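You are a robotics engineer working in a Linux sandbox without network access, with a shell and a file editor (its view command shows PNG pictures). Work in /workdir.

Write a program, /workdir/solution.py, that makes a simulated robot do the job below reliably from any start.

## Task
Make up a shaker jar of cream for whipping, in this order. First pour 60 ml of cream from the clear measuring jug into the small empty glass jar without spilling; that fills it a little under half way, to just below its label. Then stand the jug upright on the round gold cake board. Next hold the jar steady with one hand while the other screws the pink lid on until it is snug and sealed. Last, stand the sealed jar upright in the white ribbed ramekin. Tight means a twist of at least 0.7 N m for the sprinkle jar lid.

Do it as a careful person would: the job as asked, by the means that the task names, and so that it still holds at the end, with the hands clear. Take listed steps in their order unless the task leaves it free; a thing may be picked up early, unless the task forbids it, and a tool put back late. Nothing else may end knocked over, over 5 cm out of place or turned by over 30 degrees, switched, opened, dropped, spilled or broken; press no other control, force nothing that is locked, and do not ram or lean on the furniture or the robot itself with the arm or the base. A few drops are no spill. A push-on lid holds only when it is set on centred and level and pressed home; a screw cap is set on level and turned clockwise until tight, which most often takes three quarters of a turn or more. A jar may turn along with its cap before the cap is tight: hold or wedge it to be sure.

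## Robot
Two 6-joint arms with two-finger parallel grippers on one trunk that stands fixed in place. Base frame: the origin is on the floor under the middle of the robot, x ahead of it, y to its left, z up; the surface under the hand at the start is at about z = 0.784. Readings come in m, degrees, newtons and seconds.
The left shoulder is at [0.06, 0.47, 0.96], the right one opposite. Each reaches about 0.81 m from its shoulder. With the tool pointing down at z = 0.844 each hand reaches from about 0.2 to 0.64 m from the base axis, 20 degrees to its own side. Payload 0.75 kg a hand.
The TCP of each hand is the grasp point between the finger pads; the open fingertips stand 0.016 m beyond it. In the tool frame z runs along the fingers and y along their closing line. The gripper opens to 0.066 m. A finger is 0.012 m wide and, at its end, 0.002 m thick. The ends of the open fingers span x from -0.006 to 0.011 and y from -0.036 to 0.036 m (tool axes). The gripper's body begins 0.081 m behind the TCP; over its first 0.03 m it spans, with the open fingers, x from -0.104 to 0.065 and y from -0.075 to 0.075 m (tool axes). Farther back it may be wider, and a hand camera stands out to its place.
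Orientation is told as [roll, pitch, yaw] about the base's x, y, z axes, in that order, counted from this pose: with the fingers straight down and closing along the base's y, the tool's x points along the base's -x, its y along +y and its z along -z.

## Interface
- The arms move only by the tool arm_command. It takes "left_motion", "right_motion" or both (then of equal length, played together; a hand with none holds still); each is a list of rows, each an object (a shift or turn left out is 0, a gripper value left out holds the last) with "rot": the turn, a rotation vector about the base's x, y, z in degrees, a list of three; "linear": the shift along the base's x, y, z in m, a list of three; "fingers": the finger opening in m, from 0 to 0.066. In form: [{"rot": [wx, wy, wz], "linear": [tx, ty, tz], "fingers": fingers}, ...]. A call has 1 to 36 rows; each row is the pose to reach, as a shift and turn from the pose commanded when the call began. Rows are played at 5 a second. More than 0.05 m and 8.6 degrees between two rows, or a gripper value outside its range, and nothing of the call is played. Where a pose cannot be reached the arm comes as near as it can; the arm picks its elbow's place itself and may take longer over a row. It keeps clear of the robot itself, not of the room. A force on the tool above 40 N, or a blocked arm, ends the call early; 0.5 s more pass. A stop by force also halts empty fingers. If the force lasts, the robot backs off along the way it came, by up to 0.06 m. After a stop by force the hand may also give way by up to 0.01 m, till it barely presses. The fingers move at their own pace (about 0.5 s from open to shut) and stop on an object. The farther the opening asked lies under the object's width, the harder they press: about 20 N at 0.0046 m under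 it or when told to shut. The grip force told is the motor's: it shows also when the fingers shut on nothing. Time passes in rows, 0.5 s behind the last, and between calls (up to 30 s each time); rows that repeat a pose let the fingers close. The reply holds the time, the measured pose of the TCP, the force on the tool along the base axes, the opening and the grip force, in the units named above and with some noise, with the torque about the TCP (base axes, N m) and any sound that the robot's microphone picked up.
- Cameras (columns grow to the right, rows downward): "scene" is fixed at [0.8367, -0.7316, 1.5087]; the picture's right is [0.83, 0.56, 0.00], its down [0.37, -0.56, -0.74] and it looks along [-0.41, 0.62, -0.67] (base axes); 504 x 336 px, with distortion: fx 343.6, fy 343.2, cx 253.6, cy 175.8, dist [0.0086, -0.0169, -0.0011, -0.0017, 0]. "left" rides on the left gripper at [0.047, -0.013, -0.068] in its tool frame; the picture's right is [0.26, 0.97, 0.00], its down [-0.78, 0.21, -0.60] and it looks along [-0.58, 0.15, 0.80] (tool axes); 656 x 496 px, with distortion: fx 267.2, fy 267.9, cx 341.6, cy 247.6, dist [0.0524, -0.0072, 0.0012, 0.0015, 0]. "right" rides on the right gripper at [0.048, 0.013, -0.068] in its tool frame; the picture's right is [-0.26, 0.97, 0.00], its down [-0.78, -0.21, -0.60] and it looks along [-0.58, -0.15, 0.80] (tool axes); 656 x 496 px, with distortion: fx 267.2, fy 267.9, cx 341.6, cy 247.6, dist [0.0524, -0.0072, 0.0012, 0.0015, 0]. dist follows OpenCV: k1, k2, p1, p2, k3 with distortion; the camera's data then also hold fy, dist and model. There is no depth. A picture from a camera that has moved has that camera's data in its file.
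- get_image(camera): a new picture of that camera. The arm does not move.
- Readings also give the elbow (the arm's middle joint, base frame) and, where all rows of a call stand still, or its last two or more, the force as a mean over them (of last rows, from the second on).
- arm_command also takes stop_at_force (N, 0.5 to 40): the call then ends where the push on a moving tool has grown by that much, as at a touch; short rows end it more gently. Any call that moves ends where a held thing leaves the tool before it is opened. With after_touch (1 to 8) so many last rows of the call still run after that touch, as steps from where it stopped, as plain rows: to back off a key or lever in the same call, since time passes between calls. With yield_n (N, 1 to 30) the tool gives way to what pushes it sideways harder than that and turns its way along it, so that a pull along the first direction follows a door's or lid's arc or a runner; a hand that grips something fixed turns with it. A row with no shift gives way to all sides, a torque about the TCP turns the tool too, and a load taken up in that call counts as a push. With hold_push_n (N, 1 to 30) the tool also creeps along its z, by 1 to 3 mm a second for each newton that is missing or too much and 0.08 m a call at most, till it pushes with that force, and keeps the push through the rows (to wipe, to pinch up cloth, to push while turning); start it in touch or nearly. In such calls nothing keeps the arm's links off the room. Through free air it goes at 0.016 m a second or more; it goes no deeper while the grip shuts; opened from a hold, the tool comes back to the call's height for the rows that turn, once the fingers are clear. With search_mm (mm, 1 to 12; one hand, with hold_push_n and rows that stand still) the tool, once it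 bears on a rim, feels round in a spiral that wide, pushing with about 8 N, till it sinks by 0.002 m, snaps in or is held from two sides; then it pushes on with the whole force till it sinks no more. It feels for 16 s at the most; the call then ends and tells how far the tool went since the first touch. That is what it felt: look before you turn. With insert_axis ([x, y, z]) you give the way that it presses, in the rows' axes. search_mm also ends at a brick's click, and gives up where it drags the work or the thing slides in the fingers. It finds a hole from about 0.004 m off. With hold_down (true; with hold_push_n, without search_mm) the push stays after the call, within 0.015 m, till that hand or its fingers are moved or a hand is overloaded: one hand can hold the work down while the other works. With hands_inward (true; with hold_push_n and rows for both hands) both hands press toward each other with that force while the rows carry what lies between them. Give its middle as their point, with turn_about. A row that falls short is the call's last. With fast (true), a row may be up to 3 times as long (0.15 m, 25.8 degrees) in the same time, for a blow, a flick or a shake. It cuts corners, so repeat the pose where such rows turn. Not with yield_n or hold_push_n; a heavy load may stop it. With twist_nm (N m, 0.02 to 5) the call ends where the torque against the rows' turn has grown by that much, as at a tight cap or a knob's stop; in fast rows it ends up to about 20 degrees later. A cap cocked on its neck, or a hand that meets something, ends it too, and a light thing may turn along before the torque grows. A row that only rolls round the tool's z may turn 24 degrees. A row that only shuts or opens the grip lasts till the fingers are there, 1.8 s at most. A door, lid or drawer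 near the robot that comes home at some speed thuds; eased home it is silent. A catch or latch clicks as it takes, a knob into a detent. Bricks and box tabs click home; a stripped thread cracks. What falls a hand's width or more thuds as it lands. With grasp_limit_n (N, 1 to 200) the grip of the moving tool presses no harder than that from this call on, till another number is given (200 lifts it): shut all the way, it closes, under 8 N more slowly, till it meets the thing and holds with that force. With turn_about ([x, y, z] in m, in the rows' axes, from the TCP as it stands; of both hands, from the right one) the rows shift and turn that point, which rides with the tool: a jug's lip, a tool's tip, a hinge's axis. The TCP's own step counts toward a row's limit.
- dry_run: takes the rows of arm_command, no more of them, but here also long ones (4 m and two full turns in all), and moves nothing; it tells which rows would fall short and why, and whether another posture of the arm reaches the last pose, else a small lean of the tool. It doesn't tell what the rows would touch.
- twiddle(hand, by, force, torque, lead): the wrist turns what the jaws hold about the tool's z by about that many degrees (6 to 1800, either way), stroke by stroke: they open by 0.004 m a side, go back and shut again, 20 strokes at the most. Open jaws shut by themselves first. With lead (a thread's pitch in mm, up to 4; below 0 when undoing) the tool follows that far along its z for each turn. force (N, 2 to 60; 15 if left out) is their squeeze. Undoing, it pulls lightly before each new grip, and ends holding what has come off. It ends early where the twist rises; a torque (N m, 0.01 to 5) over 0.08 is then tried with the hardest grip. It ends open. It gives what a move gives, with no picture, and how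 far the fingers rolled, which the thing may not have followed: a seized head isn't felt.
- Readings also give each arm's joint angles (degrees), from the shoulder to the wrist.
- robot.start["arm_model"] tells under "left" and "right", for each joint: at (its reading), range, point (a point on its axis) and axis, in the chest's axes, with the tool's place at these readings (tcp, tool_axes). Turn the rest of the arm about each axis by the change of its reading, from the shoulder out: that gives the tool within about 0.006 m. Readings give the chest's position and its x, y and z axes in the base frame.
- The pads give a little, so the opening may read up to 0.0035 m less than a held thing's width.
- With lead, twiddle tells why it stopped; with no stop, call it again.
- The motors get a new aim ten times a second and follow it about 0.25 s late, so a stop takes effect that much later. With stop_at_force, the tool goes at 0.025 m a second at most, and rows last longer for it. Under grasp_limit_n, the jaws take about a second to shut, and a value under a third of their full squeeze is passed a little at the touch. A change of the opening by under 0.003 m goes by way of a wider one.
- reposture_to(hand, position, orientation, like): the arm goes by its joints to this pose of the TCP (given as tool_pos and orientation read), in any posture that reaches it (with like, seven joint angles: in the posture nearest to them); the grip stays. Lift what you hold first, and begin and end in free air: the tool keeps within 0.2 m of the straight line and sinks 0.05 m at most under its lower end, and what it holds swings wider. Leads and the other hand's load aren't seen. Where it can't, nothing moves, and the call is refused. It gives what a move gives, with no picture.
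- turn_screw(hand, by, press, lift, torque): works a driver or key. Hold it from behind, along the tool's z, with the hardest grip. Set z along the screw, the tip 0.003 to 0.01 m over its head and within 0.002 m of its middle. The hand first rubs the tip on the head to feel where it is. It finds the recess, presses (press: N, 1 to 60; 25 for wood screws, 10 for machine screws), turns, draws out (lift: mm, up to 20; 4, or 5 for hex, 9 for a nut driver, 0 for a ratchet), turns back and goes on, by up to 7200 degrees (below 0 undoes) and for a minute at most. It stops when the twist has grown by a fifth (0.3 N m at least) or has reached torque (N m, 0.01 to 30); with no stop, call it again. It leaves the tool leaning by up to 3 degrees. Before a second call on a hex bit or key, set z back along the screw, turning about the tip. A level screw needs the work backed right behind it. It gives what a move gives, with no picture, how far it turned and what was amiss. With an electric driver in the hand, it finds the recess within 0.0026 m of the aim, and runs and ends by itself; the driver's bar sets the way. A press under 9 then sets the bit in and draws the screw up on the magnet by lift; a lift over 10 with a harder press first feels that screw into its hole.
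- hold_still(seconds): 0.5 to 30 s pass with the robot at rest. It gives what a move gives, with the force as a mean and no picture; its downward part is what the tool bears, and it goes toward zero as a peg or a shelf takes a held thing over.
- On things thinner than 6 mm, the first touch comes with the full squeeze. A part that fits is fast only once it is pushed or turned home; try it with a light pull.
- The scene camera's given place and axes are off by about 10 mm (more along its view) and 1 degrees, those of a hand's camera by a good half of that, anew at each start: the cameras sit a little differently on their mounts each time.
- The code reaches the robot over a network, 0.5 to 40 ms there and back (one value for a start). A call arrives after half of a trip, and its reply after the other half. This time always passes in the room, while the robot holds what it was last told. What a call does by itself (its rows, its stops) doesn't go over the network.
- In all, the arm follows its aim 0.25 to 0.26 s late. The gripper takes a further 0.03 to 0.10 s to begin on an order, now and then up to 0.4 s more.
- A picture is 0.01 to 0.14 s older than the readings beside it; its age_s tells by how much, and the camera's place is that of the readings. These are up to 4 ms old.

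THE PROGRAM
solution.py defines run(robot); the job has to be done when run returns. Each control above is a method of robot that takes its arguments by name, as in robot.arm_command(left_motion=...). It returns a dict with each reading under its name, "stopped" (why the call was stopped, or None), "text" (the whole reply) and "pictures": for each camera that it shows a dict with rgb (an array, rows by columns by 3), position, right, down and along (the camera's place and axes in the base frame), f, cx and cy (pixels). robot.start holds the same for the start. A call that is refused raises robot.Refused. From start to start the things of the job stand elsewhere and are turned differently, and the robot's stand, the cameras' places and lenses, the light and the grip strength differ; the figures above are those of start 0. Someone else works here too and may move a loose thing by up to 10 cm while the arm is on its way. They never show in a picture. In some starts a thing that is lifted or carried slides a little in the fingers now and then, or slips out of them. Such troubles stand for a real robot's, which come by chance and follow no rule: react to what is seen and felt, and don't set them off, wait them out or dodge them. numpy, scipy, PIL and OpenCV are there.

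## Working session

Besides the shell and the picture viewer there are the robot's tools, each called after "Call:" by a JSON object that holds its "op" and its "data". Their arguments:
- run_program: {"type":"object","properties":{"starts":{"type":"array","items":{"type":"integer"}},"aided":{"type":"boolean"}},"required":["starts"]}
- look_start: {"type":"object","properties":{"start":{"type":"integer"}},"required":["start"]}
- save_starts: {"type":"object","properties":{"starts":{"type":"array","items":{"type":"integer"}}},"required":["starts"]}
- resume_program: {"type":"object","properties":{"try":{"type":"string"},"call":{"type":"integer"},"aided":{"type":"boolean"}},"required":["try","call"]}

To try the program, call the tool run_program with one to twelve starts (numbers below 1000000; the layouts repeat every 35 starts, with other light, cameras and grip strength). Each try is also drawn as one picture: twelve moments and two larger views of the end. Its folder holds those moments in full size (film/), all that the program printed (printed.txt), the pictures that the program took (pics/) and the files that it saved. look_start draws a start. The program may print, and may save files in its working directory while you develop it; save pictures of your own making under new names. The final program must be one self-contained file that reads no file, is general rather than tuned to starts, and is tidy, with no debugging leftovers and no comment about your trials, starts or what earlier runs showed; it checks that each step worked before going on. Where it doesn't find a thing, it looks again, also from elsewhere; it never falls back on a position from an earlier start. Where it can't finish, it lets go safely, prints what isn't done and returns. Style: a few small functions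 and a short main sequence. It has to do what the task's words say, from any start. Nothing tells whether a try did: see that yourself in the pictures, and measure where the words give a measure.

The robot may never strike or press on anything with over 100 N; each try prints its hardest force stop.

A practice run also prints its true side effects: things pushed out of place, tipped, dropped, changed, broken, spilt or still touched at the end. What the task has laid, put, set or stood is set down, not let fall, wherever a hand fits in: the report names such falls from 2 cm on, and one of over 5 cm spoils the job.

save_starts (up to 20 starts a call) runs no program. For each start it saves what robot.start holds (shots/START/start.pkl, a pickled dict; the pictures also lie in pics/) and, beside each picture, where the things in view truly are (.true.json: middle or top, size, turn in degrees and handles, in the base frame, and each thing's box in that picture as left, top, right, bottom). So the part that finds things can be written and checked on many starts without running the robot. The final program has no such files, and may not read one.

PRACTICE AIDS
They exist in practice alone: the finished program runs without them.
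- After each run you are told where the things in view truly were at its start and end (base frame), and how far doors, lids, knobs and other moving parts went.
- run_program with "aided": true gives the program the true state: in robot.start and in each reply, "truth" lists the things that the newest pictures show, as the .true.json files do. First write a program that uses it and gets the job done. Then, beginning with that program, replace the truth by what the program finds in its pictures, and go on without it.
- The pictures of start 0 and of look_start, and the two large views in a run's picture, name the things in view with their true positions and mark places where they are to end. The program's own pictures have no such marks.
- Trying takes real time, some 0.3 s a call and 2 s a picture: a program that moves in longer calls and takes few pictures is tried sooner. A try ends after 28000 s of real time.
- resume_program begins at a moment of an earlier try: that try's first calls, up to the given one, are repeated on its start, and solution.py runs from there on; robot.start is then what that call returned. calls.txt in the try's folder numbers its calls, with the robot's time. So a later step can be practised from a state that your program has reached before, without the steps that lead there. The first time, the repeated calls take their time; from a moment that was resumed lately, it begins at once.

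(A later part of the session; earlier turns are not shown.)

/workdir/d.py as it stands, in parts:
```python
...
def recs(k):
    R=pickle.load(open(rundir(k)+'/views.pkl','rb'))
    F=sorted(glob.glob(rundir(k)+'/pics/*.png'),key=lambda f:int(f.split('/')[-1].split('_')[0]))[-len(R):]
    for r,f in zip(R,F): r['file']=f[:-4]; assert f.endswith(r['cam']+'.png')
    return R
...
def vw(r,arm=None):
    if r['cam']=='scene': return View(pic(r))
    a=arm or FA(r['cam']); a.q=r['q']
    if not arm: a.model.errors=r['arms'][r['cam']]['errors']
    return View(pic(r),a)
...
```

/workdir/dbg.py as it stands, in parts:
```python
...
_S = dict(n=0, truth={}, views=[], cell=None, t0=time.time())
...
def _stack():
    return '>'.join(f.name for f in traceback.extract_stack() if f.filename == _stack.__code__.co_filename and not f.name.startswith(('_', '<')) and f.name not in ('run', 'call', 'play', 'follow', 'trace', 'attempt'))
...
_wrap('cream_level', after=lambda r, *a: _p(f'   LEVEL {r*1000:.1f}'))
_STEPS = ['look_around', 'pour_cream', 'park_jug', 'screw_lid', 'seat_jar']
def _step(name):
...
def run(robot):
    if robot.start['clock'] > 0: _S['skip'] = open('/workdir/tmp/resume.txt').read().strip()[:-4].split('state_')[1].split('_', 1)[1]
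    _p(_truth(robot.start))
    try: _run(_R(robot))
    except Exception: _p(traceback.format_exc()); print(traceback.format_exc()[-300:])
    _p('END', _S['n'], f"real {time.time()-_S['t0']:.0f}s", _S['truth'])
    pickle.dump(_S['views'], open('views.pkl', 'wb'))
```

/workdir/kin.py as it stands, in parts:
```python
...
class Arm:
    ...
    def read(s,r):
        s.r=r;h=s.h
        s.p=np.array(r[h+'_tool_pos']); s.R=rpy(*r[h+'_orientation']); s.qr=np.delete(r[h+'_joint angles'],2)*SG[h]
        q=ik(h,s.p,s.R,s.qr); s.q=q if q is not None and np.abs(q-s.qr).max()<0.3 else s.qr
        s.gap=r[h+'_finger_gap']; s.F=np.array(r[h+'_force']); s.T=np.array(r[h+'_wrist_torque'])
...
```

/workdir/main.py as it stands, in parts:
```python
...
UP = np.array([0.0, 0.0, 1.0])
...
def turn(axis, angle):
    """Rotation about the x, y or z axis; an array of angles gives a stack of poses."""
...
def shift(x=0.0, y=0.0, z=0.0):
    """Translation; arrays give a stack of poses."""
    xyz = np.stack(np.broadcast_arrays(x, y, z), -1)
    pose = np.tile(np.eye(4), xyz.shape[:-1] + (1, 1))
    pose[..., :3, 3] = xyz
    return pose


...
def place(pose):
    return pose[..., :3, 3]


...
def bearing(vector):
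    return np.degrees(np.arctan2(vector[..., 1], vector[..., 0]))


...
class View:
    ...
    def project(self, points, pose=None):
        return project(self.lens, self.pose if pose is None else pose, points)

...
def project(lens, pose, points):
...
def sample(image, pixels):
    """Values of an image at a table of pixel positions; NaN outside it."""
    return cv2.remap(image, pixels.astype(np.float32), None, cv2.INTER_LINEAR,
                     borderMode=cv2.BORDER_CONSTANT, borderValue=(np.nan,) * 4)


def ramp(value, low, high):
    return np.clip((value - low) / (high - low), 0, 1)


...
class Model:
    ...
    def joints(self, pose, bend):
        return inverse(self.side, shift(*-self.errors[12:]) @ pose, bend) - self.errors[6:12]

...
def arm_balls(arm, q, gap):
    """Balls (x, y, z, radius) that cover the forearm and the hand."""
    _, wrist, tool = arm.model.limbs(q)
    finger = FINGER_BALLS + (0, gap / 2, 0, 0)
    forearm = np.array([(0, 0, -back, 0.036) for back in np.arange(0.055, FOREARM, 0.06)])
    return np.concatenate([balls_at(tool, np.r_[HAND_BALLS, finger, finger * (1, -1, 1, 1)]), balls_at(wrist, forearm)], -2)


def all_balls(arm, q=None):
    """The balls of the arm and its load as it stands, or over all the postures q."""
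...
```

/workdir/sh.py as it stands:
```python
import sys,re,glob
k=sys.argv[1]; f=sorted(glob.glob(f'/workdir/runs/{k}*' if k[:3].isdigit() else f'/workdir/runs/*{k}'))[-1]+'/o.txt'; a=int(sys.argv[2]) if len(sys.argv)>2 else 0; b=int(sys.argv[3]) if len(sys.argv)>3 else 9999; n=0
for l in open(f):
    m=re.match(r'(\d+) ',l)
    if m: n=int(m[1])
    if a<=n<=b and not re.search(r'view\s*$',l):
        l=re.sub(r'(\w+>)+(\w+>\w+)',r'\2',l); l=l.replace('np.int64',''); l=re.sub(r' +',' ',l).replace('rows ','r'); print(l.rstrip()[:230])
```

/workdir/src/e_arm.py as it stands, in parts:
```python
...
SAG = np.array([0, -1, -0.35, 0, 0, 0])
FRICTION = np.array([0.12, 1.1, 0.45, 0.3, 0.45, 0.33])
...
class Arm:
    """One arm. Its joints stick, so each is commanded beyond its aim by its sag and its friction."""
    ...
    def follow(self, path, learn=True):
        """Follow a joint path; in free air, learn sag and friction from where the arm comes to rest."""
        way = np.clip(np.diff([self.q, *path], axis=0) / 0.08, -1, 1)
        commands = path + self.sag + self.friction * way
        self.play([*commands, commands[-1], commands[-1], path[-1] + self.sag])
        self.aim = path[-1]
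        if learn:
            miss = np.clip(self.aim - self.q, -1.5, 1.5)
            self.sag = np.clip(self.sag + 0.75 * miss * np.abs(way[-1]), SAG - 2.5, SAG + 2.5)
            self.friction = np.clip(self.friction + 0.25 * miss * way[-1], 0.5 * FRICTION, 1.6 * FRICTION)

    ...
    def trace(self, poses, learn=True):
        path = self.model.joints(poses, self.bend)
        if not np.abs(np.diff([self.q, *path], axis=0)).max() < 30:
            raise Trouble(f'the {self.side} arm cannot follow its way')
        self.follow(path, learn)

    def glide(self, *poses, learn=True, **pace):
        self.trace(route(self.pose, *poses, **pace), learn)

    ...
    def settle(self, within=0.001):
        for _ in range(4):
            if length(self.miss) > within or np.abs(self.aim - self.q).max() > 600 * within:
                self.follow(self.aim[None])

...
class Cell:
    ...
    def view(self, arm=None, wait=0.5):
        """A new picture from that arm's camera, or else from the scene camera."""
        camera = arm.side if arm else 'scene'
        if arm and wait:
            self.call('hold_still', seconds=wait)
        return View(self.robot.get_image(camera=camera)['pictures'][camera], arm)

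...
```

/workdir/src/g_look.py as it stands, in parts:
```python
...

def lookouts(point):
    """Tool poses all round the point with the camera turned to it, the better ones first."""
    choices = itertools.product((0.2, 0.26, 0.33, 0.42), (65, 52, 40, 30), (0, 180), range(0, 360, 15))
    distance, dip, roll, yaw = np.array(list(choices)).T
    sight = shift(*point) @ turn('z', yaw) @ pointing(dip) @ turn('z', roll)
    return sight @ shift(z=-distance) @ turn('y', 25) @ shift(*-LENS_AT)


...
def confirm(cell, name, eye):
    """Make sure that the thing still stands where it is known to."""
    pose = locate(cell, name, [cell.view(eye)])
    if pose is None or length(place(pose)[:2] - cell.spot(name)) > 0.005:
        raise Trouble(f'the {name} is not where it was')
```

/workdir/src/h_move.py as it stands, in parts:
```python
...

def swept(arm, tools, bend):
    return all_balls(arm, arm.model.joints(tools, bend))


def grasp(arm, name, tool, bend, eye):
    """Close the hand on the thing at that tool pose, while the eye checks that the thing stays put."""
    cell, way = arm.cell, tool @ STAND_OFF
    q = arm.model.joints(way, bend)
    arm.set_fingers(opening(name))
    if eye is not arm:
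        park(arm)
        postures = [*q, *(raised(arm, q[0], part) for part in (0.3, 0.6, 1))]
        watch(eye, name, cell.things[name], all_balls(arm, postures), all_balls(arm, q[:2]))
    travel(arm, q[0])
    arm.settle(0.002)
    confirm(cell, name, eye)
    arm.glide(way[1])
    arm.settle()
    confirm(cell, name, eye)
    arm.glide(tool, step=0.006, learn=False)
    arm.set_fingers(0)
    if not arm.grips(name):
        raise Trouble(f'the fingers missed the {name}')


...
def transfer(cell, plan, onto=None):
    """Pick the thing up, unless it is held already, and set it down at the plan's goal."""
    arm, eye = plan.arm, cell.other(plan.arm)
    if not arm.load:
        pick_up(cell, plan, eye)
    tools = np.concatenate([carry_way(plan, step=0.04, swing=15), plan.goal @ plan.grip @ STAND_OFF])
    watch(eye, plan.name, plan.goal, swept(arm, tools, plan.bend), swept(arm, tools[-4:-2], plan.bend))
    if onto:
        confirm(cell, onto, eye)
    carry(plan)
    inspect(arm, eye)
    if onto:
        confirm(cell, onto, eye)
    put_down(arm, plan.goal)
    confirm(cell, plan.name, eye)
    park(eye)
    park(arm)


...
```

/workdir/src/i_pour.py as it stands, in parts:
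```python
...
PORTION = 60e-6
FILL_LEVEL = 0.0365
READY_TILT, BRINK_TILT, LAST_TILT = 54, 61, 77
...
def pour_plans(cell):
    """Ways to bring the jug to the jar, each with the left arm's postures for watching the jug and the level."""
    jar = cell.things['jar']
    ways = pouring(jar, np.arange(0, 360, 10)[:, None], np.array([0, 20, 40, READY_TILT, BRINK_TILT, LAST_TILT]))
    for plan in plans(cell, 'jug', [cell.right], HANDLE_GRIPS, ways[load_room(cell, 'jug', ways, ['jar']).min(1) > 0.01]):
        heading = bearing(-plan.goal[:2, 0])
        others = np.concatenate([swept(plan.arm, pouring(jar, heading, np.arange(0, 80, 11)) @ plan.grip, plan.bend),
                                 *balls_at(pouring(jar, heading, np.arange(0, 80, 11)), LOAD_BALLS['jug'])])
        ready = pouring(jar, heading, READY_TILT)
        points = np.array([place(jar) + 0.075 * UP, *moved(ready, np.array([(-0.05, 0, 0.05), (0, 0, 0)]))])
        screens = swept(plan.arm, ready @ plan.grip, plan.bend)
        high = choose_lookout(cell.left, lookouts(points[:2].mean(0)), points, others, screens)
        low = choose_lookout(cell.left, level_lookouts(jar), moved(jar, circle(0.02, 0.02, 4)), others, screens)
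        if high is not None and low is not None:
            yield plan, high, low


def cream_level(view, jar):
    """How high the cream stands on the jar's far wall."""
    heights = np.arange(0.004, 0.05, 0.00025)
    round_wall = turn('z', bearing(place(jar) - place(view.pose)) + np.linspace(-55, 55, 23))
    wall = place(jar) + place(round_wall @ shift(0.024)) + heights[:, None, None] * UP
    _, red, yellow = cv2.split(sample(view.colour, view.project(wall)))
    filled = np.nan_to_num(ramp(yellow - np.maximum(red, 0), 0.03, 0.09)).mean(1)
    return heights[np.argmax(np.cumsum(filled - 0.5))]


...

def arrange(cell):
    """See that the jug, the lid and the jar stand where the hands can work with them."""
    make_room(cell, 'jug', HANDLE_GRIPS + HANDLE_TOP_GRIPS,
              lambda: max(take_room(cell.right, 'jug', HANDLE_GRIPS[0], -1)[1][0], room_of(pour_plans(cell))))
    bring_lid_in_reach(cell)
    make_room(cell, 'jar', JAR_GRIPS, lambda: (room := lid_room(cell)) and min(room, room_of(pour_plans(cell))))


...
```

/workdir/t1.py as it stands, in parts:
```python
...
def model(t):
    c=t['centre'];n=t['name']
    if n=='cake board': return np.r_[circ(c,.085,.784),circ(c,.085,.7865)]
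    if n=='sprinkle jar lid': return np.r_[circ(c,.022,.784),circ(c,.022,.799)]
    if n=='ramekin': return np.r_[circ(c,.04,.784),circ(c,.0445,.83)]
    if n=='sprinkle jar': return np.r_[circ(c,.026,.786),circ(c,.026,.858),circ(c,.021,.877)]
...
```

View /workdir/tmp/a.png

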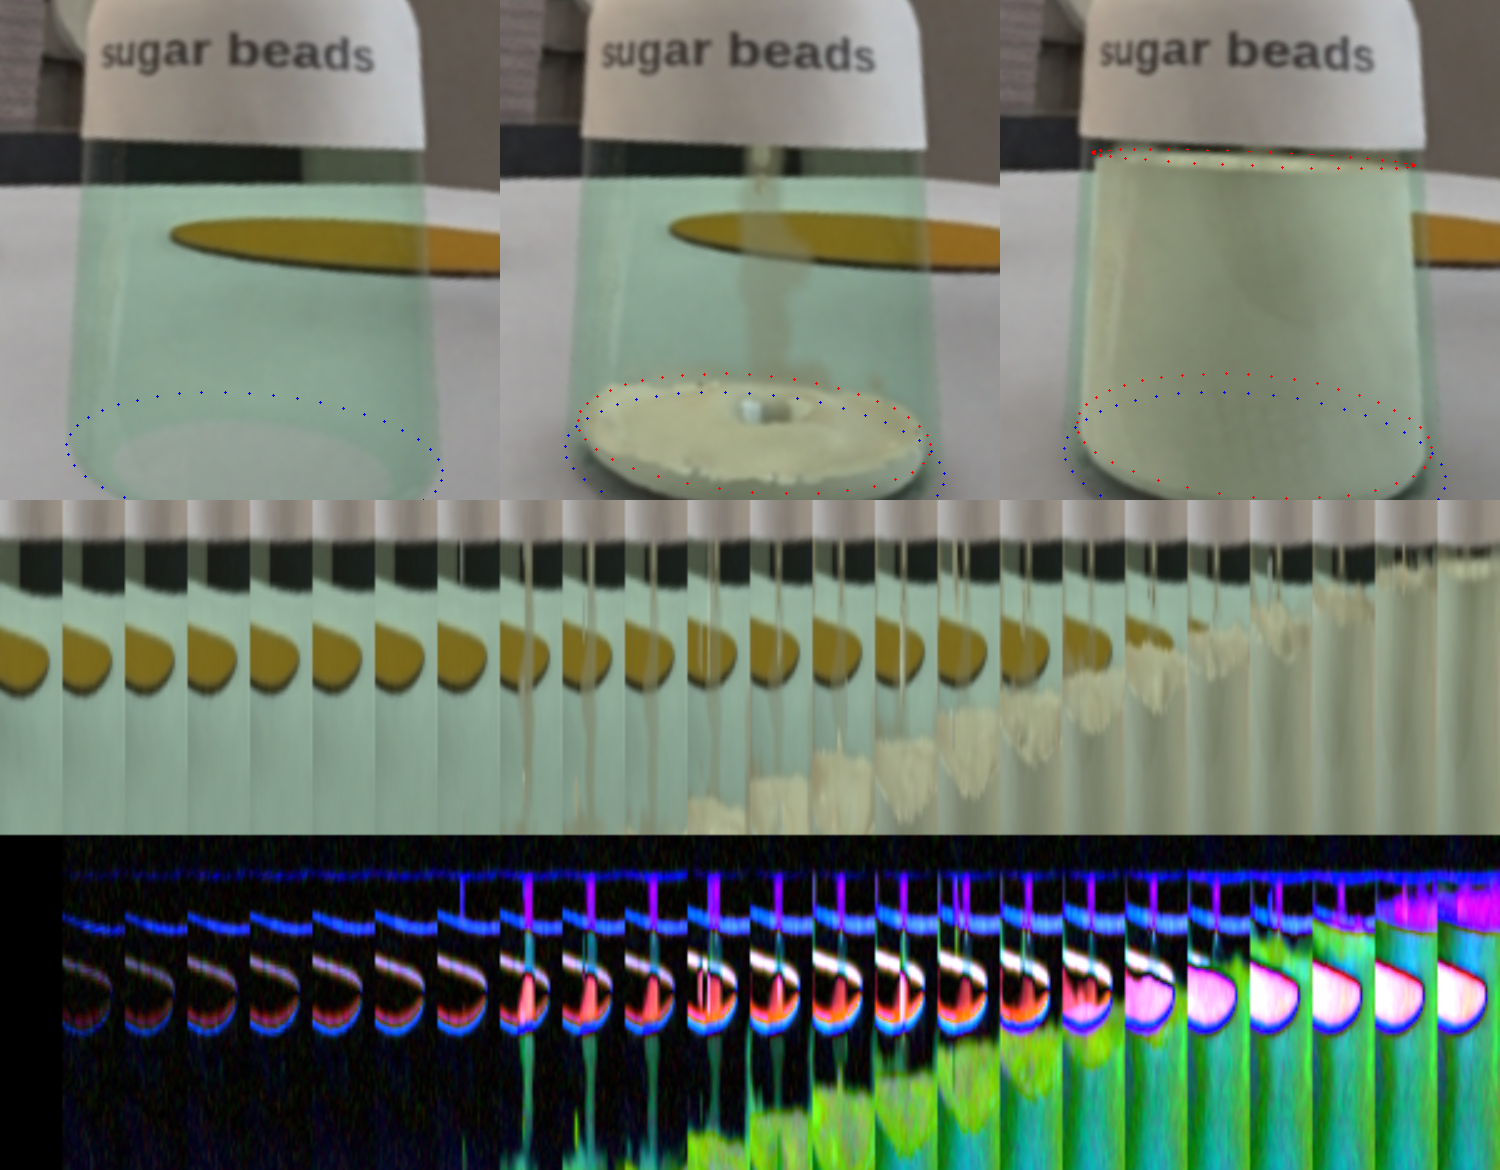

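```bash
cd /workdir && python - <<'E'
p='/workdir/src/i_pour.py'; s=open(p).read()
a=s.index("def cream_level"); b=s.index("def arrange")
s=s[:a]+'''def far_wall(view, jar):
    """The colours on the jar's far wall: a row for each of the LEVELS."""
    sides = turn('z', bearing(place(jar) - place(view.pose)) + np.linspace(-60, 60, 41))
    wall = place(jar) + place(sides @ shift(0.024)) + LEVELS[:, None, None] * UP
    return cv2.blur(np.nan_to_num(sample(view.colour, view.project(wall))), (5, 1))


def cream_level(wall, empty):
    """The height up to which the wall looks unlike that of the empty jar."""
    change = np.min([np.abs((wall - np.roll(empty, rows, 0)) / (0.2, 0.035, 0.05)).max(2) for rows in range(-6, 7)], 0)
    return LEVELS[np.argmax(np.cumsum(ramp(change, 0.4, 1).mean(1) - 0.55))]


def tilt_jug(arm, pose_at, first, last, step=1.5):
    arm.trace(pose_at(np.linspace(first, last, int(abs(last - first) / step) + 2)[1:]) @ arm.grip)


def fill(cell, pose_at):
    """Tilt the jug on from the brink, the slower the fuller the jar, and tilt it back in time."""
    arm, jar = cell.right, cell.things['jar']
    empty = far_wall(cell.view(cell.left), jar)
    tilt_jug(arm, pose_at, READY_TILT, BRINK_TILT, step=0.8)
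    tilt, level = BRINK_TILT, 0
    while level < FILL_LEVEL - 0.002 and tilt < LAST_TILT - 5:
        step = 0.5 if level < 0.012 else 0.35 if level < 0.027 else 0.15
        tilt_jug(arm, pose_at, tilt, tilt + step)
        tilt += step
        level = cream_level(far_wall(cell.view(cell.left, wait=0), jar), empty)
    tilt_jug(arm, pose_at, tilt, BRINK_TILT, step=4)
    return cream_level(far_wall(cell.view(cell.left, wait=2), jar), empty)


'''+s[b:]
s=s.replace("""    cell.view(eye)
    tilt_jug(arm, pose_at, READY_TILT, BRINK_TILT, step=0.8)
""","").replace("FILL_LEVEL = 0.0365","LEVELS, FILL_LEVEL = np.arange(0.003, 0.042, 0.00025), 0.0353")
s=s.replace("screens = swept(plan.arm, ready @ plan.grip, plan.bend)","screens = swept(plan.arm, ready @ plan.grip, plan.bend, bare=True)").replace("lookouts(points[:2].mean(0))","lookouts(points[:2].mean(0), (62, 50))")
open(p,'w').write(s)
p='/workdir/src/h_move.py'; s=open(p).read()
s=s.replace("""def swept(arm, tools, bend):
    return all_balls(arm, arm.model.joints(tools, bend))""","""def swept(arm, tools, bend, bare=False):
    q = arm.model.joints(tools, bend)
    return arm_balls(arm, q, arm.gap).reshape(-1, 4) if bare else all_balls(arm, q)""")
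s=s.replace("tools[-4:-2], plan.bend))","tools[-4:-2], plan.bend, bare=True))").replace("""    arm.glide(way[1])
    arm.settle()""","""    arm.glide(way[1])
    arm.settle(0.0015)""").replace("    arm.settle(0.002)\n    confirm","    confirm")
open(p,'w').write(s)
p='/workdir/src/g_look.py'; s=open(p).read()
s=s.replace("def lookouts(point):","def lookouts(point, dips=(62, 50, 38)):").replace("itertools.product((0.2, 0.26, 0.33, 0.42), (65, 52, 40, 30),","itertools.product((0.2, 0.26, 0.33, 0.42), dips,")
open(p,'w').write(s)
p='/workdir/src/e_arm.py'; s=open(p).read()
s=s.replace("""            miss = np.clip(self.aim - self.q, -1.5, 1.5)
            self.sag = np.clip(self.sag + 0.75 * miss * np.abs(way[-1]), SAG - 2.5, SAG + 2.5)
            self.friction = np.clip(self.friction + 0.25 * miss * way[-1], 0.5 * FRICTION, 1.6 * FRICTION)""","""            miss, share = np.clip(self.aim - self.q, -1.5, 1.5), 0.8 if len(path) > 1 else 0.5
            self.sag = np.clip(self.sag + share * miss * np.abs(way[-1]), SAG - 2.5, SAG + 2.5)
            self.friction = np.clip(self.friction + (1 - share) * miss * way[-1], 0.2 * FRICTION, 1.6 * FRICTION)""")
open(p,'w').write(s)
s=open('dbg.py').read()
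s=s.replace("_STEPS =","""_fo = Arm.follow; _S['follow'] = []
def _follow(s, path, *a, **k):
    d = dict(side=s.side, q0=s.q, path=np.array(path), sag=s.sag.copy(), fr=s.friction.copy(), load=s.load, tag=_stack()); r = _fo(s, path, *a, **k); d.update(q=s.q, n=_S['n']); _S['follow'].append(d); return r
Arm.follow = _follow
_STEPS =""").replace("    pickle.dump(_S['views']","    pickle.dump(_S['follow'], open('follow.pkl', 'wb'))\n    pickle.dump(_S['views']")
open('dbg.py','w').write(s)
E
cat > t13.py <<'E'
from d import *
R={r['n']:r for r in recs('015_start6')}; J=R[146]['things']['jar']
W=[far_wall(vw(R[n]),J) for n in R if n>=146]; print([round(cream_level(w,W[0])*1000,1) for w in W])
v=vw(R[194]); b=bearing(place(J)-place(v.pose))
H=np.arange(-.003,.008,.0005)
for a in(150,180,210): print(a,sample(v.colour,v.project(place(J)+place(turn('z',b+a)@shift(.0241))+H[None,:,None]*UP))[0,:,0])
H=np.arange(.034,.044,.0005)
for a in(150,180,210): print(a,sample(v.colour,v.project(place(J)+place(turn('z',b+a)@shift(.025))+H[None,:,None]*UP))[0,:,0])
Y=np.arange(.02,.031,.0005)
for h in(.015,.03,.048):
  for s in(1,-1): print(h,s,sample(v.colour,v.project(place(J)+place(turn('z',b)@shift(0,s*Y,h))[None]))[0,:,0 if h>.04 else 1])
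E
python t13.py; python build.py dbg.py
```

```text
[np.float64(3.0), np.float64(3.0), np.float64(3.0), np.float64(3.0), np.float64(3.0), np.float64(3.0), np.float64(3.0), np.float64(3.0), np.float64(3.0), np.float64(4.3), np.float64(4.0), np.float64(7.5), np.float64(10.5), np.float64(13.3), np.float64(15.8), np.float64(18.5), np.float64(21.0), np.float64(24.5), np.float64(26.3), np.float64(28.0), np.float64(31.5), np.float64(33.8), np.float64(37.3), np.float64(37.8)]
150 [0.714 0.634 0.526 0.457 0.448 0.385 0.338 0.286 0.324 0.56  0.677 0.741 0.794 0.802 0.799 0.796 0.794 0.786 0.784 0.782 0.774 0.775]
180 [0.73  0.642 0.528 0.435 0.425 0.345 0.294 0.219 0.23  0.533 0.634 0.674 0.705 0.704 0.706 0.703 0.695 0.693 0.689 0.684 0.68  0.684]
210 [0.724 0.665 0.58  0.509 0.49  0.456 0.383 0.317 0.309 0.523 0.676 0.714 0.759 0.78  0.792 0.795 0.801 0.806 0.805 0.805 0.798 0.791]
150 [0.775 0.77  0.768 0.764 0.758 0.755 0.755 0.798 0.852 0.842 0.708 0.499 0.431 0.652 0.816 0.836 0.839 0.834 0.831 0.829]
180 [0.705 0.704 0.699 0.69  0.69  0.68  0.668 0.758 0.889 0.912 0.797 0.578 0.487 0.646 0.763 0.763 0.76  0.757 0.757 0.761]
210 [0.911 0.91  0.912 0.909 0.904 0.895 0.886 0.883 0.89  0.846 0.686 0.527 0.497 0.752 0.974 1.002 1.001 1.002 1.003 1.002]
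0.015 1 [-0.016 -0.015 -0.015 -0.015 -0.016 -0.016 -0.016 -0.02  -0.03  -0.044 -0.055 -0.056 -0.046 -0.032 -0.017 -0.006  0.001  0.004  0.004  0.003  0.003  0.004]
0.015 -1 [-0.046 -0.046 -0.047 -0.047 -0.047 -0.048 -0.051 -0.056 -0.058 -0.059 -0.054 -0.044 -0.028 -0.011 -0.001  0.001  0.002  0.003  0.003  0.002  0.002  0.004]
0.03 1 [-0.016 -0.017 -0.016 -0.016 -0.015 -0.015 -0.017 -0.026 -0.039 -0.05  -0.058 -0.059 -0.051 -0.034 -0.017 -0.006 -0.001 -0.     0.003  0.004  0.004  0.004]
0.03 -1 [-0.047 -0.049 -0.052 -0.053 -0.052 -0.049 -0.044 -0.027  0.002  0.027  0.041  0.051  0.07   0.093  0.107  0.113  0.114  0.113  0.114  0.116  0.116  0.112]
0.048 1 [0.884 0.889 0.892 0.894 0.898 0.903 0.911 0.918 0.92  0.928 0.938 0.946 0.946 0.88  0.674 0.435 0.308 0.287 0.286 0.287 0.299 0.328]
0.048 -1 [1.092 1.098 1.103 1.108 1.113 1.119 1.125 1.129 1.131 1.134 1.139 1.147 1.113 0.885 0.6   0.509 0.511 0.516 0.517 0.516 0.516 0.514]
```

Call:
{"op": "run_program", "data": {"starts": [11,0,27,34], "aided": true}}

```text
start 11: the program ran to its end; ended at 102 s after 89 calls; force stops 0; side effects: bead jar/cap is still touched; picture: runs/016_start11/film.png
truly, at the start (base frame, m): measuring jug middle [0.267, -0.072, 0.856], turned 8.0 degrees; sprinkle jar middle [0.308, 0.072, 0.83], turned -49.0 degrees; cake board middle [0.598, -0.096, 0.785], turned -1.0 degrees; ramekin middle [0.587, 0.204, 0.807], turned -88.0 degrees; sprinkle jar lid middle [0.4, 0.227, 0.791], turned -90.0 degrees; bundled apron middle [0.368, 0.452, 0.844], turned -82.0 degrees; bundled apron middle [0.37, 0.465, 0.806], turned -90.0 degrees
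truly, at the end (base frame, m): measuring jug middle [0.267, -0.072, 0.856], turned 8.0 degrees; sprinkle jar middle [0.308, 0.072, 0.83], turned -49.0 degrees; cake board middle [0.598, -0.096, 0.785], turned -1.0 degrees; ramekin middle [0.587, 0.204, 0.807], turned -88.0 degrees; sprinkle jar lid middle [0.401, 0.227, 0.809], turned -90.0 degrees; bundled apron middle [0.368, 0.452, 0.844], turned -82.0 degrees; bundled apron middle [0.37, 0.465, 0.806], turned -90.0 degrees; candle cup middle [0.68, 0.127, 0.806], turned -90.0 degrees
, line 1336, in _g
    r = f(*a, **k)
  File "solution.py", line 999, in pick_up
    inspect(arm, eye)
    ~~~~~~~^^^^^^^^^^
  File "solution.py", line 1008, in inspect
    raise Trouble(f'the {name} is not as it should be in the hand')
<run_path>.Trouble: the lid is not as it should be in the hand

start 0: the program ran to its end; ended at 124 s after 101 calls; force stops 0; side effects: none; picture: runs/016_start0/film.png
truly, at the start (base frame, m): measuring jug middle [0.352, -0.231, 0.856], turned 57.0 degrees; sprinkle jar middle [0.542, -0.04, 0.83], turned 31.0 degrees; cake board middle [0.677, -0.231, 0.785], turned -110.0 degrees; ramekin middle [0.612, 0.192, 0.807], turned 134.0 degrees; sprinkle jar lid middle [0.462, 0.15, 0.791], turned -90.0 degrees; bundled apron middle [0.368, 0.452, 0.844], turned -82.0 degrees
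truly, at the end (base frame, m): measuring jug middle [0.346, -0.244, 0.856], turned -24.0 degrees; sprinkle jar middle [0.542, -0.04, 0.83], turned 31.0 degrees; cake board middle [0.677, -0.231, 0.785], turned -110.0 degrees; ramekin middle [0.612, 0.192, 0.807], turned 134.0 degrees; sprinkle jar lid middle [0.462, 0.15, 0.791], turned -90.0 degrees
 make_room
    return transfer(cell, plan)
  File "solution.py", line 1051, in transfer
    confirm(cell, plan.name, eye)
    ~~~~~~~^^^^^^^^^^^^^^^^^^^^^^
  File "solution.py", line 895, in confirm
    raise Trouble(f'the {name} is not where it was')
<run_path>.Trouble: the jug is not where it was

start 27: the program ran to its end; ended at 224 s after 178 calls; force stops 0; side effects: spilled 76 ml or g; something was spilt; picture: runs/016_start27/film.png
truly, at the start (base frame, m): measuring jug middle [0.4, -0.224, 0.856], turned -24.0 degrees; sprinkle jar middle [0.322, 0.076, 0.83], turned 126.0 degrees; cake board middle [0.695, -0.175, 0.785], turned -143.0 degrees; ramekin middle [0.604, 0.156, 0.807], turned -170.0 degrees; sprinkle jar lid middle [0.438, 0.1, 0.791], turned -90.0 degrees; bundled apron middle [0.368, 0.402, 0.844], turned -82.0 degrees; bundled apron middle [0.37, 0.415, 0.806], turned -90.0 degrees
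truly, at the end (base frame, m): measuring jug middle [0.699, -0.195, 0.859], turned -96.0 degrees; sprinkle jar middle [0.366, 0.056, 0.83], turned 128.0 degrees; cake board middle [0.695, -0.175, 0.785], turned -143.0 degrees; ramekin middle [0.604, 0.156, 0.807], turned -170.0 degrees; candle cup middle [0.718, 0.0, 0.806], turned -90.0 degrees; sprinkle jar lid middle [0.438, 0.1, 0.791], turned -90.0 degrees
^^^^^^^^^^^^^^^^^^^^^^^^^^^^^^^^^^^^^^^^^^
  File "solution.py", line 1051, in transfer
    confirm(cell, plan.name, eye)
    ~~~~~~~^^^^^^^^^^^^^^^^^^^^^^
  File "solution.py", line 895, in confirm
    raise Trouble(f'the {name} is not where it was')
<run_path>.Trouble: the jug is not where it was

start 34: the program ran to its end; ended at 131 s after 107 calls; force stops 0; side effects: none; picture: runs/016_start34/film.png
truly, at the start (base frame, m): measuring jug middle [0.365, -0.117, 0.856], turned 169.0 degrees; sprinkle jar middle [0.394, 0.028, 0.83], turned -94.0 degrees; cake board middle [0.625, -0.228, 0.785], turned 171.0 degrees; ramekin middle [0.562, 0.16, 0.807], turned 10.0 degrees; sprinkle jar lid middle [0.4, 0.139, 0.791], turned -90.0 degrees; bundled apron middle [0.368, 0.402, 0.844], turned -82.0 degrees; bundled apron middle [0.37, 0.415, 0.806], turned -90.0 degrees
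truly, at the end (base frame, m): measuring jug middle [0.365, -0.117, 0.856], turned 169.0 degrees; sprinkle jar middle [0.394, 0.028, 0.83], turned -94.0 degrees; cake board middle [0.625, -0.228, 0.785], turned 171.0 degrees; ramekin middle [0.562, 0.16, 0.807], turned 10.0 degrees; sprinkle jar lid middle [0.419, 0.114, 0.791], turned -107.0 degrees; candle cup middle [0.68, 0.039, 0.806], turned -90.0 degrees; bundled apron middle [0.368, 0.402, 0.844], turned -82.0 degrees
                     orientation=angles.tolist(), like=np.insert(q * JOINT_SIGNS[self.side], 2, 0).tolist())
  File "solution.py", line 614, in call
    raise Trouble(f'{control} was refused: {refusal}') from refusal
<run_path>.Trouble: reposture_to was refused: it found no way there; nothing moved
```

```bash
cd /workdir; grep -h END runs/016*/o.txt | cut -c1-30; python sh.py 016_start27 72 122; python sh.py 016_start27 160 178 | head -40
```

```text
END 101 real 186s {'jug': (0.3
END 89 real 157s {'jug': (0.26
END 178 real 623s {'jug': (0.6
END 107 real 199s {'jug': (0.3
72 84.0 r grasp>set_fingers r2 p [ 369.2 -464.1 394.8] q6 -0 gap 33.9 0N tz -0.05
73 86.3 l travel>jump r0 p [ 386.6 -110.2 272. ] q6 -114 gap 65.9 0N tz -0.27
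74 88.2 l travel>swing r7 p [ 392.2 -117.4 162. ] q6 -114 gap 65.9 0N tz 0.22
75 92.2 r travel>jump r0 p [ 454. -301.5 277. ] q6 19 gap 33.9 0N tz -0.42
76 95.5 r travel>swing r14 p [ 458.4 -302.9 99.2] q6 19 gap 33.9 0N tz 0.15
 FIT jug ((88), 92) [ 0. 0. 0. -0.4 5.2 0. ] ~jug(404.9,-220.8,72.5 y-23.0 t0.0)
79 98.3 r grasp>glide r6 p [ 471.3 -272.7 95.2] q6 20 gap 33.9 0N tz -0.01
80 99.6 r grasp>settle r4 p [ 470.4 -271.5 97.5] q6 20 gap 33.9 0N tz 0.21
 FIT jug ((88), 92) [ 0. 0. 0. -0.4 5.3 0. ] ~jug(404.9,-220.7,72.5 y-23.0 t0.0)
83 103.0 r grasp>glide r9 p [ 485. -240.4 94.1] q6 21 gap 33.9 0N tz 0.06
84 104.2 r grasp>set_fingers r2 p [ 485.1 -240.4 94.2] q6 22 gap 4.7 29N tz 0.17 jug(401,-224,72 y-24 t0)
85 106.3 r pick_up>glide r8 p [ 482.5 -239.8 106.3] q6 22 gap 4.3 29N tz 0.11 ~jug(403.2,-220.9,83.9 y-22.7 t1.1) jug(399,-225,80 y-23 t3)
86 107.6 r pick_up>settle r4 p [ 485.5 -239.8 114.3] q6 23 gap 4.3 29N tz -0.12 ~jug(406.3,-219.9,92.1 y-23.2 t0.6) jug(402,-224,88 y-24 t3)
87 108.9 r pick_up>settle r4 p [ 483.7 -240. 111.7] q6 24 gap 4.3 29N tz 0.05 ~jug(404.0,-220.8,90.8 y-22.7 t0.3) jug(400,-224,86 y-23 t2)
 FIT jug ((91), 92) [ 1. 0.5 -1.9 0.1 -0. 0.3] ~jug(405.0,-220.0,88.2 y-23.4 t1.8)
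90 112.0 l travel>swing r7 p [ 387.7 -113.4 260.8] q6 -113 gap 65.9 0N tz -0.21
91 113.8 l travel>jump r0 p [396.4 102.5 265.8] q6 -73 gap 65.9 0N tz 0.28 jug(400,-224,87 y-23 t2)
92 115.3 l travel>swing r5 p [399.7 101.6 232.7] q6 -73 gap 65.9 0N tz -0.23
 FIT jar ((60), 60) [ 0. 0. 0. -1.5 0.2 0. ] ~jar(324.4,79.8,46.5 y0.0 t0.0)
 PLAN jug right -1 ['HANDLE0'] [ 391.7 -215. ]->[344.6 -33.9] turn -57 h27 r20
95 121.5 r pour_cream>carry r23 p [ 374. -128.1 119.7] q6 -22 gap 4.7 29N tz -0.03 ~jug(348.3,-50.4,98.5 y-80.6 t0.3) jug(344,-55,98 y-80 t1)
96 122.5 inspect>view jug(344,-54,98 y-80 t1)
 FIT jug ((82), 83) [ 0.3 0.9 -0.8 -0.7 0. 0.2] ~jug(348.5,-50.4,98.4 y-80.8 t1.3)
98 130.3 r pour_cream>tilt_jug r36 p [363.1 -63.3 217.6] q6 -97 gap 4.7 30N tz 0.43 ~jug(344.9,-32.3,141.3 y-79.9 t51.8) jug(342,-39,142 y-79 t52)
99 131.6 r pour_cream>tilt_jug r4 p [361.4 -61.1 218.9] q6 -99 gap 4.7 29N tz 0.22 ~jug(343.1,-32.6,141.7 y-79.5 t53.6) jug(340,-39,143 y-79 t53)
100 132.9 r pour_cream>settle r4 p [361.6 -60. 221.2] q6 -99 gap 4.7 29N tz -0.12 ~jug(344.1,-31.3,143.8 y-80.2 t53.5) jug(341,-38,145 y-79 t53)
101 134.3 r pour_cream>settle r4 p [362. -61.8 221.4] q6 -100 gap 4.7 29N tz -0.02 ~jug(344.1,-34.1,143.8 y-79.7 t54.2) jug(341,-40,145 y-79 t54)
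 FIT jug ((49), 52) [-3.3 -0.1 -0.2 6.2 -0. 4.8] ~jug(344.9,-39.7,140.5 y-74.0 t54.1)
 FIT jar ((60), 60) [ 0. 0. 0. -1.3 0.4 0. ] ~jar(324.6,80.0,46.5 y0.0 t0.0)
106 138.0 l travel>swing r5 p [396.3 103.7 269.4] q6 -73 gap 65.9 0N tz -0.10
107 141.3 l travel>jump r0 p [394.4 108.3 276.4] q6 132 gap 65.9 0N tz -0.16
108 144.8 l travel>swing r15 p [385.7 113.1 29.2] q6 132 gap 65.9 0N tz 0.19 jar(366,56,46 y128 t0)
109 145.8 fill>view jug(341,-40,146 y-79 t54)
111 148.8 r fill>tilt_jug r12 p [353.8 -37.3 230.4] q6 -109 gap 4.3 29N tz 0.29 ~jug(343.1,-23.0,146.6 y-80.3 t60.6) jug(340,-23,151 y-86 t60)
112 150.1 r fill>tilt_jug r4 p [353.7 -37.9 229.3] q6 -110 gap 4.3 28N tz -0.30 ~jug(343.1,-25.3,145.2 y-79.9 t61.7) jug(339,-26,149 y-86 t62)
 LEVEL 3.0
114 151.5 r fill>tilt_jug r4 p [353.1 -35.1 231.8] q6 -111 gap 4.3 29N tz -0.46 ~jug(342.6,-22.7,147.6 y-79.8 t61.9) jug(339,-23,152 y-86 t62)
 LEVEL 3.0
116 152.9 r fill>tilt_jug r4 p [353.2 -35.1 232.3] q6 -112 gap 4.3 29N tz 0.31 ~jug(342.9,-23.6,148.0 y-79.9 t62.5) jug(339,-24,152 y-86 t62)
 LEVEL 3.0
118 154.2 r fill>tilt_jug r4 p [353.6 -33. 232.7] q6 -112 gap 4.3 29N tz -0.06 ~jug(343.7,-21.9,148.3 y-80.3 t62.9) jug(340,-22,152 y-86 t63)
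 LEVEL 3.0
120 155.6 r fill>tilt_jug r4 p [353.6 -33.8 231.9] q6 -113 gap 4.3 29N tz -0.37 ~jug(343.4,-24.3,147.3 y-79.7 t63.9) jug(340,-24,151 y-86 t64)
 LEVEL 3.0
122 156.9 r fill>tilt_jug r4 p [352. -30.8 235.9] q6 -114 gap 4.3 29N tz 0.08 ~jug(342.2,-21.4,151.3 y-80.0 t64.0) jug(339,-21,155 y-86 t64)
160 193.1 r pour_cream>tilt_jug r8 p [ 368.1 -125.8 127.9] q6 -24 gap 4.3 29N tz -0.19 ~jug(345.9,-48.0,99.7 y-79.7 t0.7) jug(342,-51,106 y-83 t1)
161 196.6 l travel>swing r15 p [394.1 111.1 285.4] q6 133 gap 65.9 0N tz 0.19 jug(342,-51,107 y-83 t1)
162 199.0 l travel>jump r0 p [366. 476.5 391.4] q6 0 gap 65.9 0N tz -0.08
STEP park_jug real 579s
163 201.3 l travel>jump r0 p [584. 31.2 272.2] q6 -121 gap 65.9 0N tz -0.28
164 202.6 l travel>swing r4 p [587.8 27. 264.8] q6 -121 gap 65.9 0N tz 0.23
 FIT board ((57), 57) [0. 0. 0. 2.1 2.3 0. ] ~board(699.8,-169.7,0.0 y0.0 t0.0)
 PLAN jug right -1 [] [344. -33.5]->[ 699.7 -170. ] turn -10 h28 r19
167 211.4 r transfer>carry r36 p [ 706.8 -264.5 124. ] q6 -30 gap 4.3 28N tz 0.08 ~jug(698.3,-183.9,96.0 y-89.8 t0.8) jug(693,-190,101 y-93 t1)
 FIT jug ((77), 90) [-3.3 -0.5 2.7 -7. 4.8 -0.1] ~jug(695.2,-178.7,107.5 y-86.9 t2.4)
 FIT board ((40), 40) [ 0. 0. 0. 2. -3.2 0. ] ~board(699.6,-169.3,0.0 y0.0 t0.0)
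172 215.8 r put_down>glide r7 p [ 707.1 -268.7 104.4] q6 -34 gap 4.3 29N tz 0.09 ~jug(699.6,-183.2,84.1 y-89.7 t0.1) jug(698,-195,78 y-96 t3)
173 217.1 r put_down>settle r4 p [ 707. -270.2 104.2] q6 -34 gap 4.3 29N tz -0.12 ~jug(699.9,-184.5,84.1 y-90.0 t0.2) jug(698,-196,78 y-96 t3)
174 219.6 r put_down>glide r10 p [ 708.7 -270.6 97.1] q6 -32 gap 4.3 29N tz 0.12 ~jug(702.5,-184.3,79.5 y-90.5 t1.9) jug(699,-195,75 y-96 t0)
175 220.7 r let_go>set_fingers r2 p [ 708.4 -269.9 97. ] q6 -33 gap 34.3 0N tz -0.15 ~jug(701.9,-184.0,77.6 y-90.4 t0.7)
176 223.1 r let_go>glide r9 p [ 640.7 -262.6 97.8] q6 -28 gap 34.3 0N tz -0.04
 FIT jug ((45), 83) [ 0. 0. 0. -5.6 -5.4 0. ] ~jug(704.3,-187.1,74.5 y-90.0 t0.0)
TROUBLE the jug is not where it was @ transfer>confirm
Traceback (most recent call last):
 File "solution.py", line 1366, in run
 try: _run(_R(robot))
 ~~~~^^^^^^^^^^^
 File "solution.py", line 1274, in run
 step(cell)
 ~~~~^^^^^^
 File "solution.py", line 1336, in _g
 r = f(*a, **k)
 File "solution.py", line 1186, in park_jug
 transfer(cell, best(plans(cell, 'jug', cell.arms, HANDLE_GRIPS + HANDLE_TOP_GRIPS, goals), 'move the jug'), 'board')
 ~~~~~~~~^^^^^^^^^^^^^^^^^^^^^^^^^^^^^^^^^^^^^^^^^^^^^^^^^^^^^^^^^^^^^^^^^^^^^^^^^^^^^^^^^^^^^^^^^^^^^^^^^^^^^^^^^^^^
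 File "solution.py", line 1051, in transfer
 confirm(cell, plan.name, eye)
 ~~~~~~~^^^^^^^^^^^^^^^^^^^^^^
 File "solution.py", line 895, in confirm
 raise Trouble(f'the {name} is not where it was')
<run_path>.Trouble: the jug is not where it was

END 178 real 623s {'jug': (0.699, -0.195, 0.859, -96.0, 0), 'jar': (0.366, 0.056, 0.83, 128.0, 0), 'board': (0.695, -0.175, 0.785, -143.0, 0), 'ramekin': (0.604, 0.156, 0.807, -170.0, 0), 'lid': (0.438, 0.1, 0.791, -90.0, 0), 'cup
```

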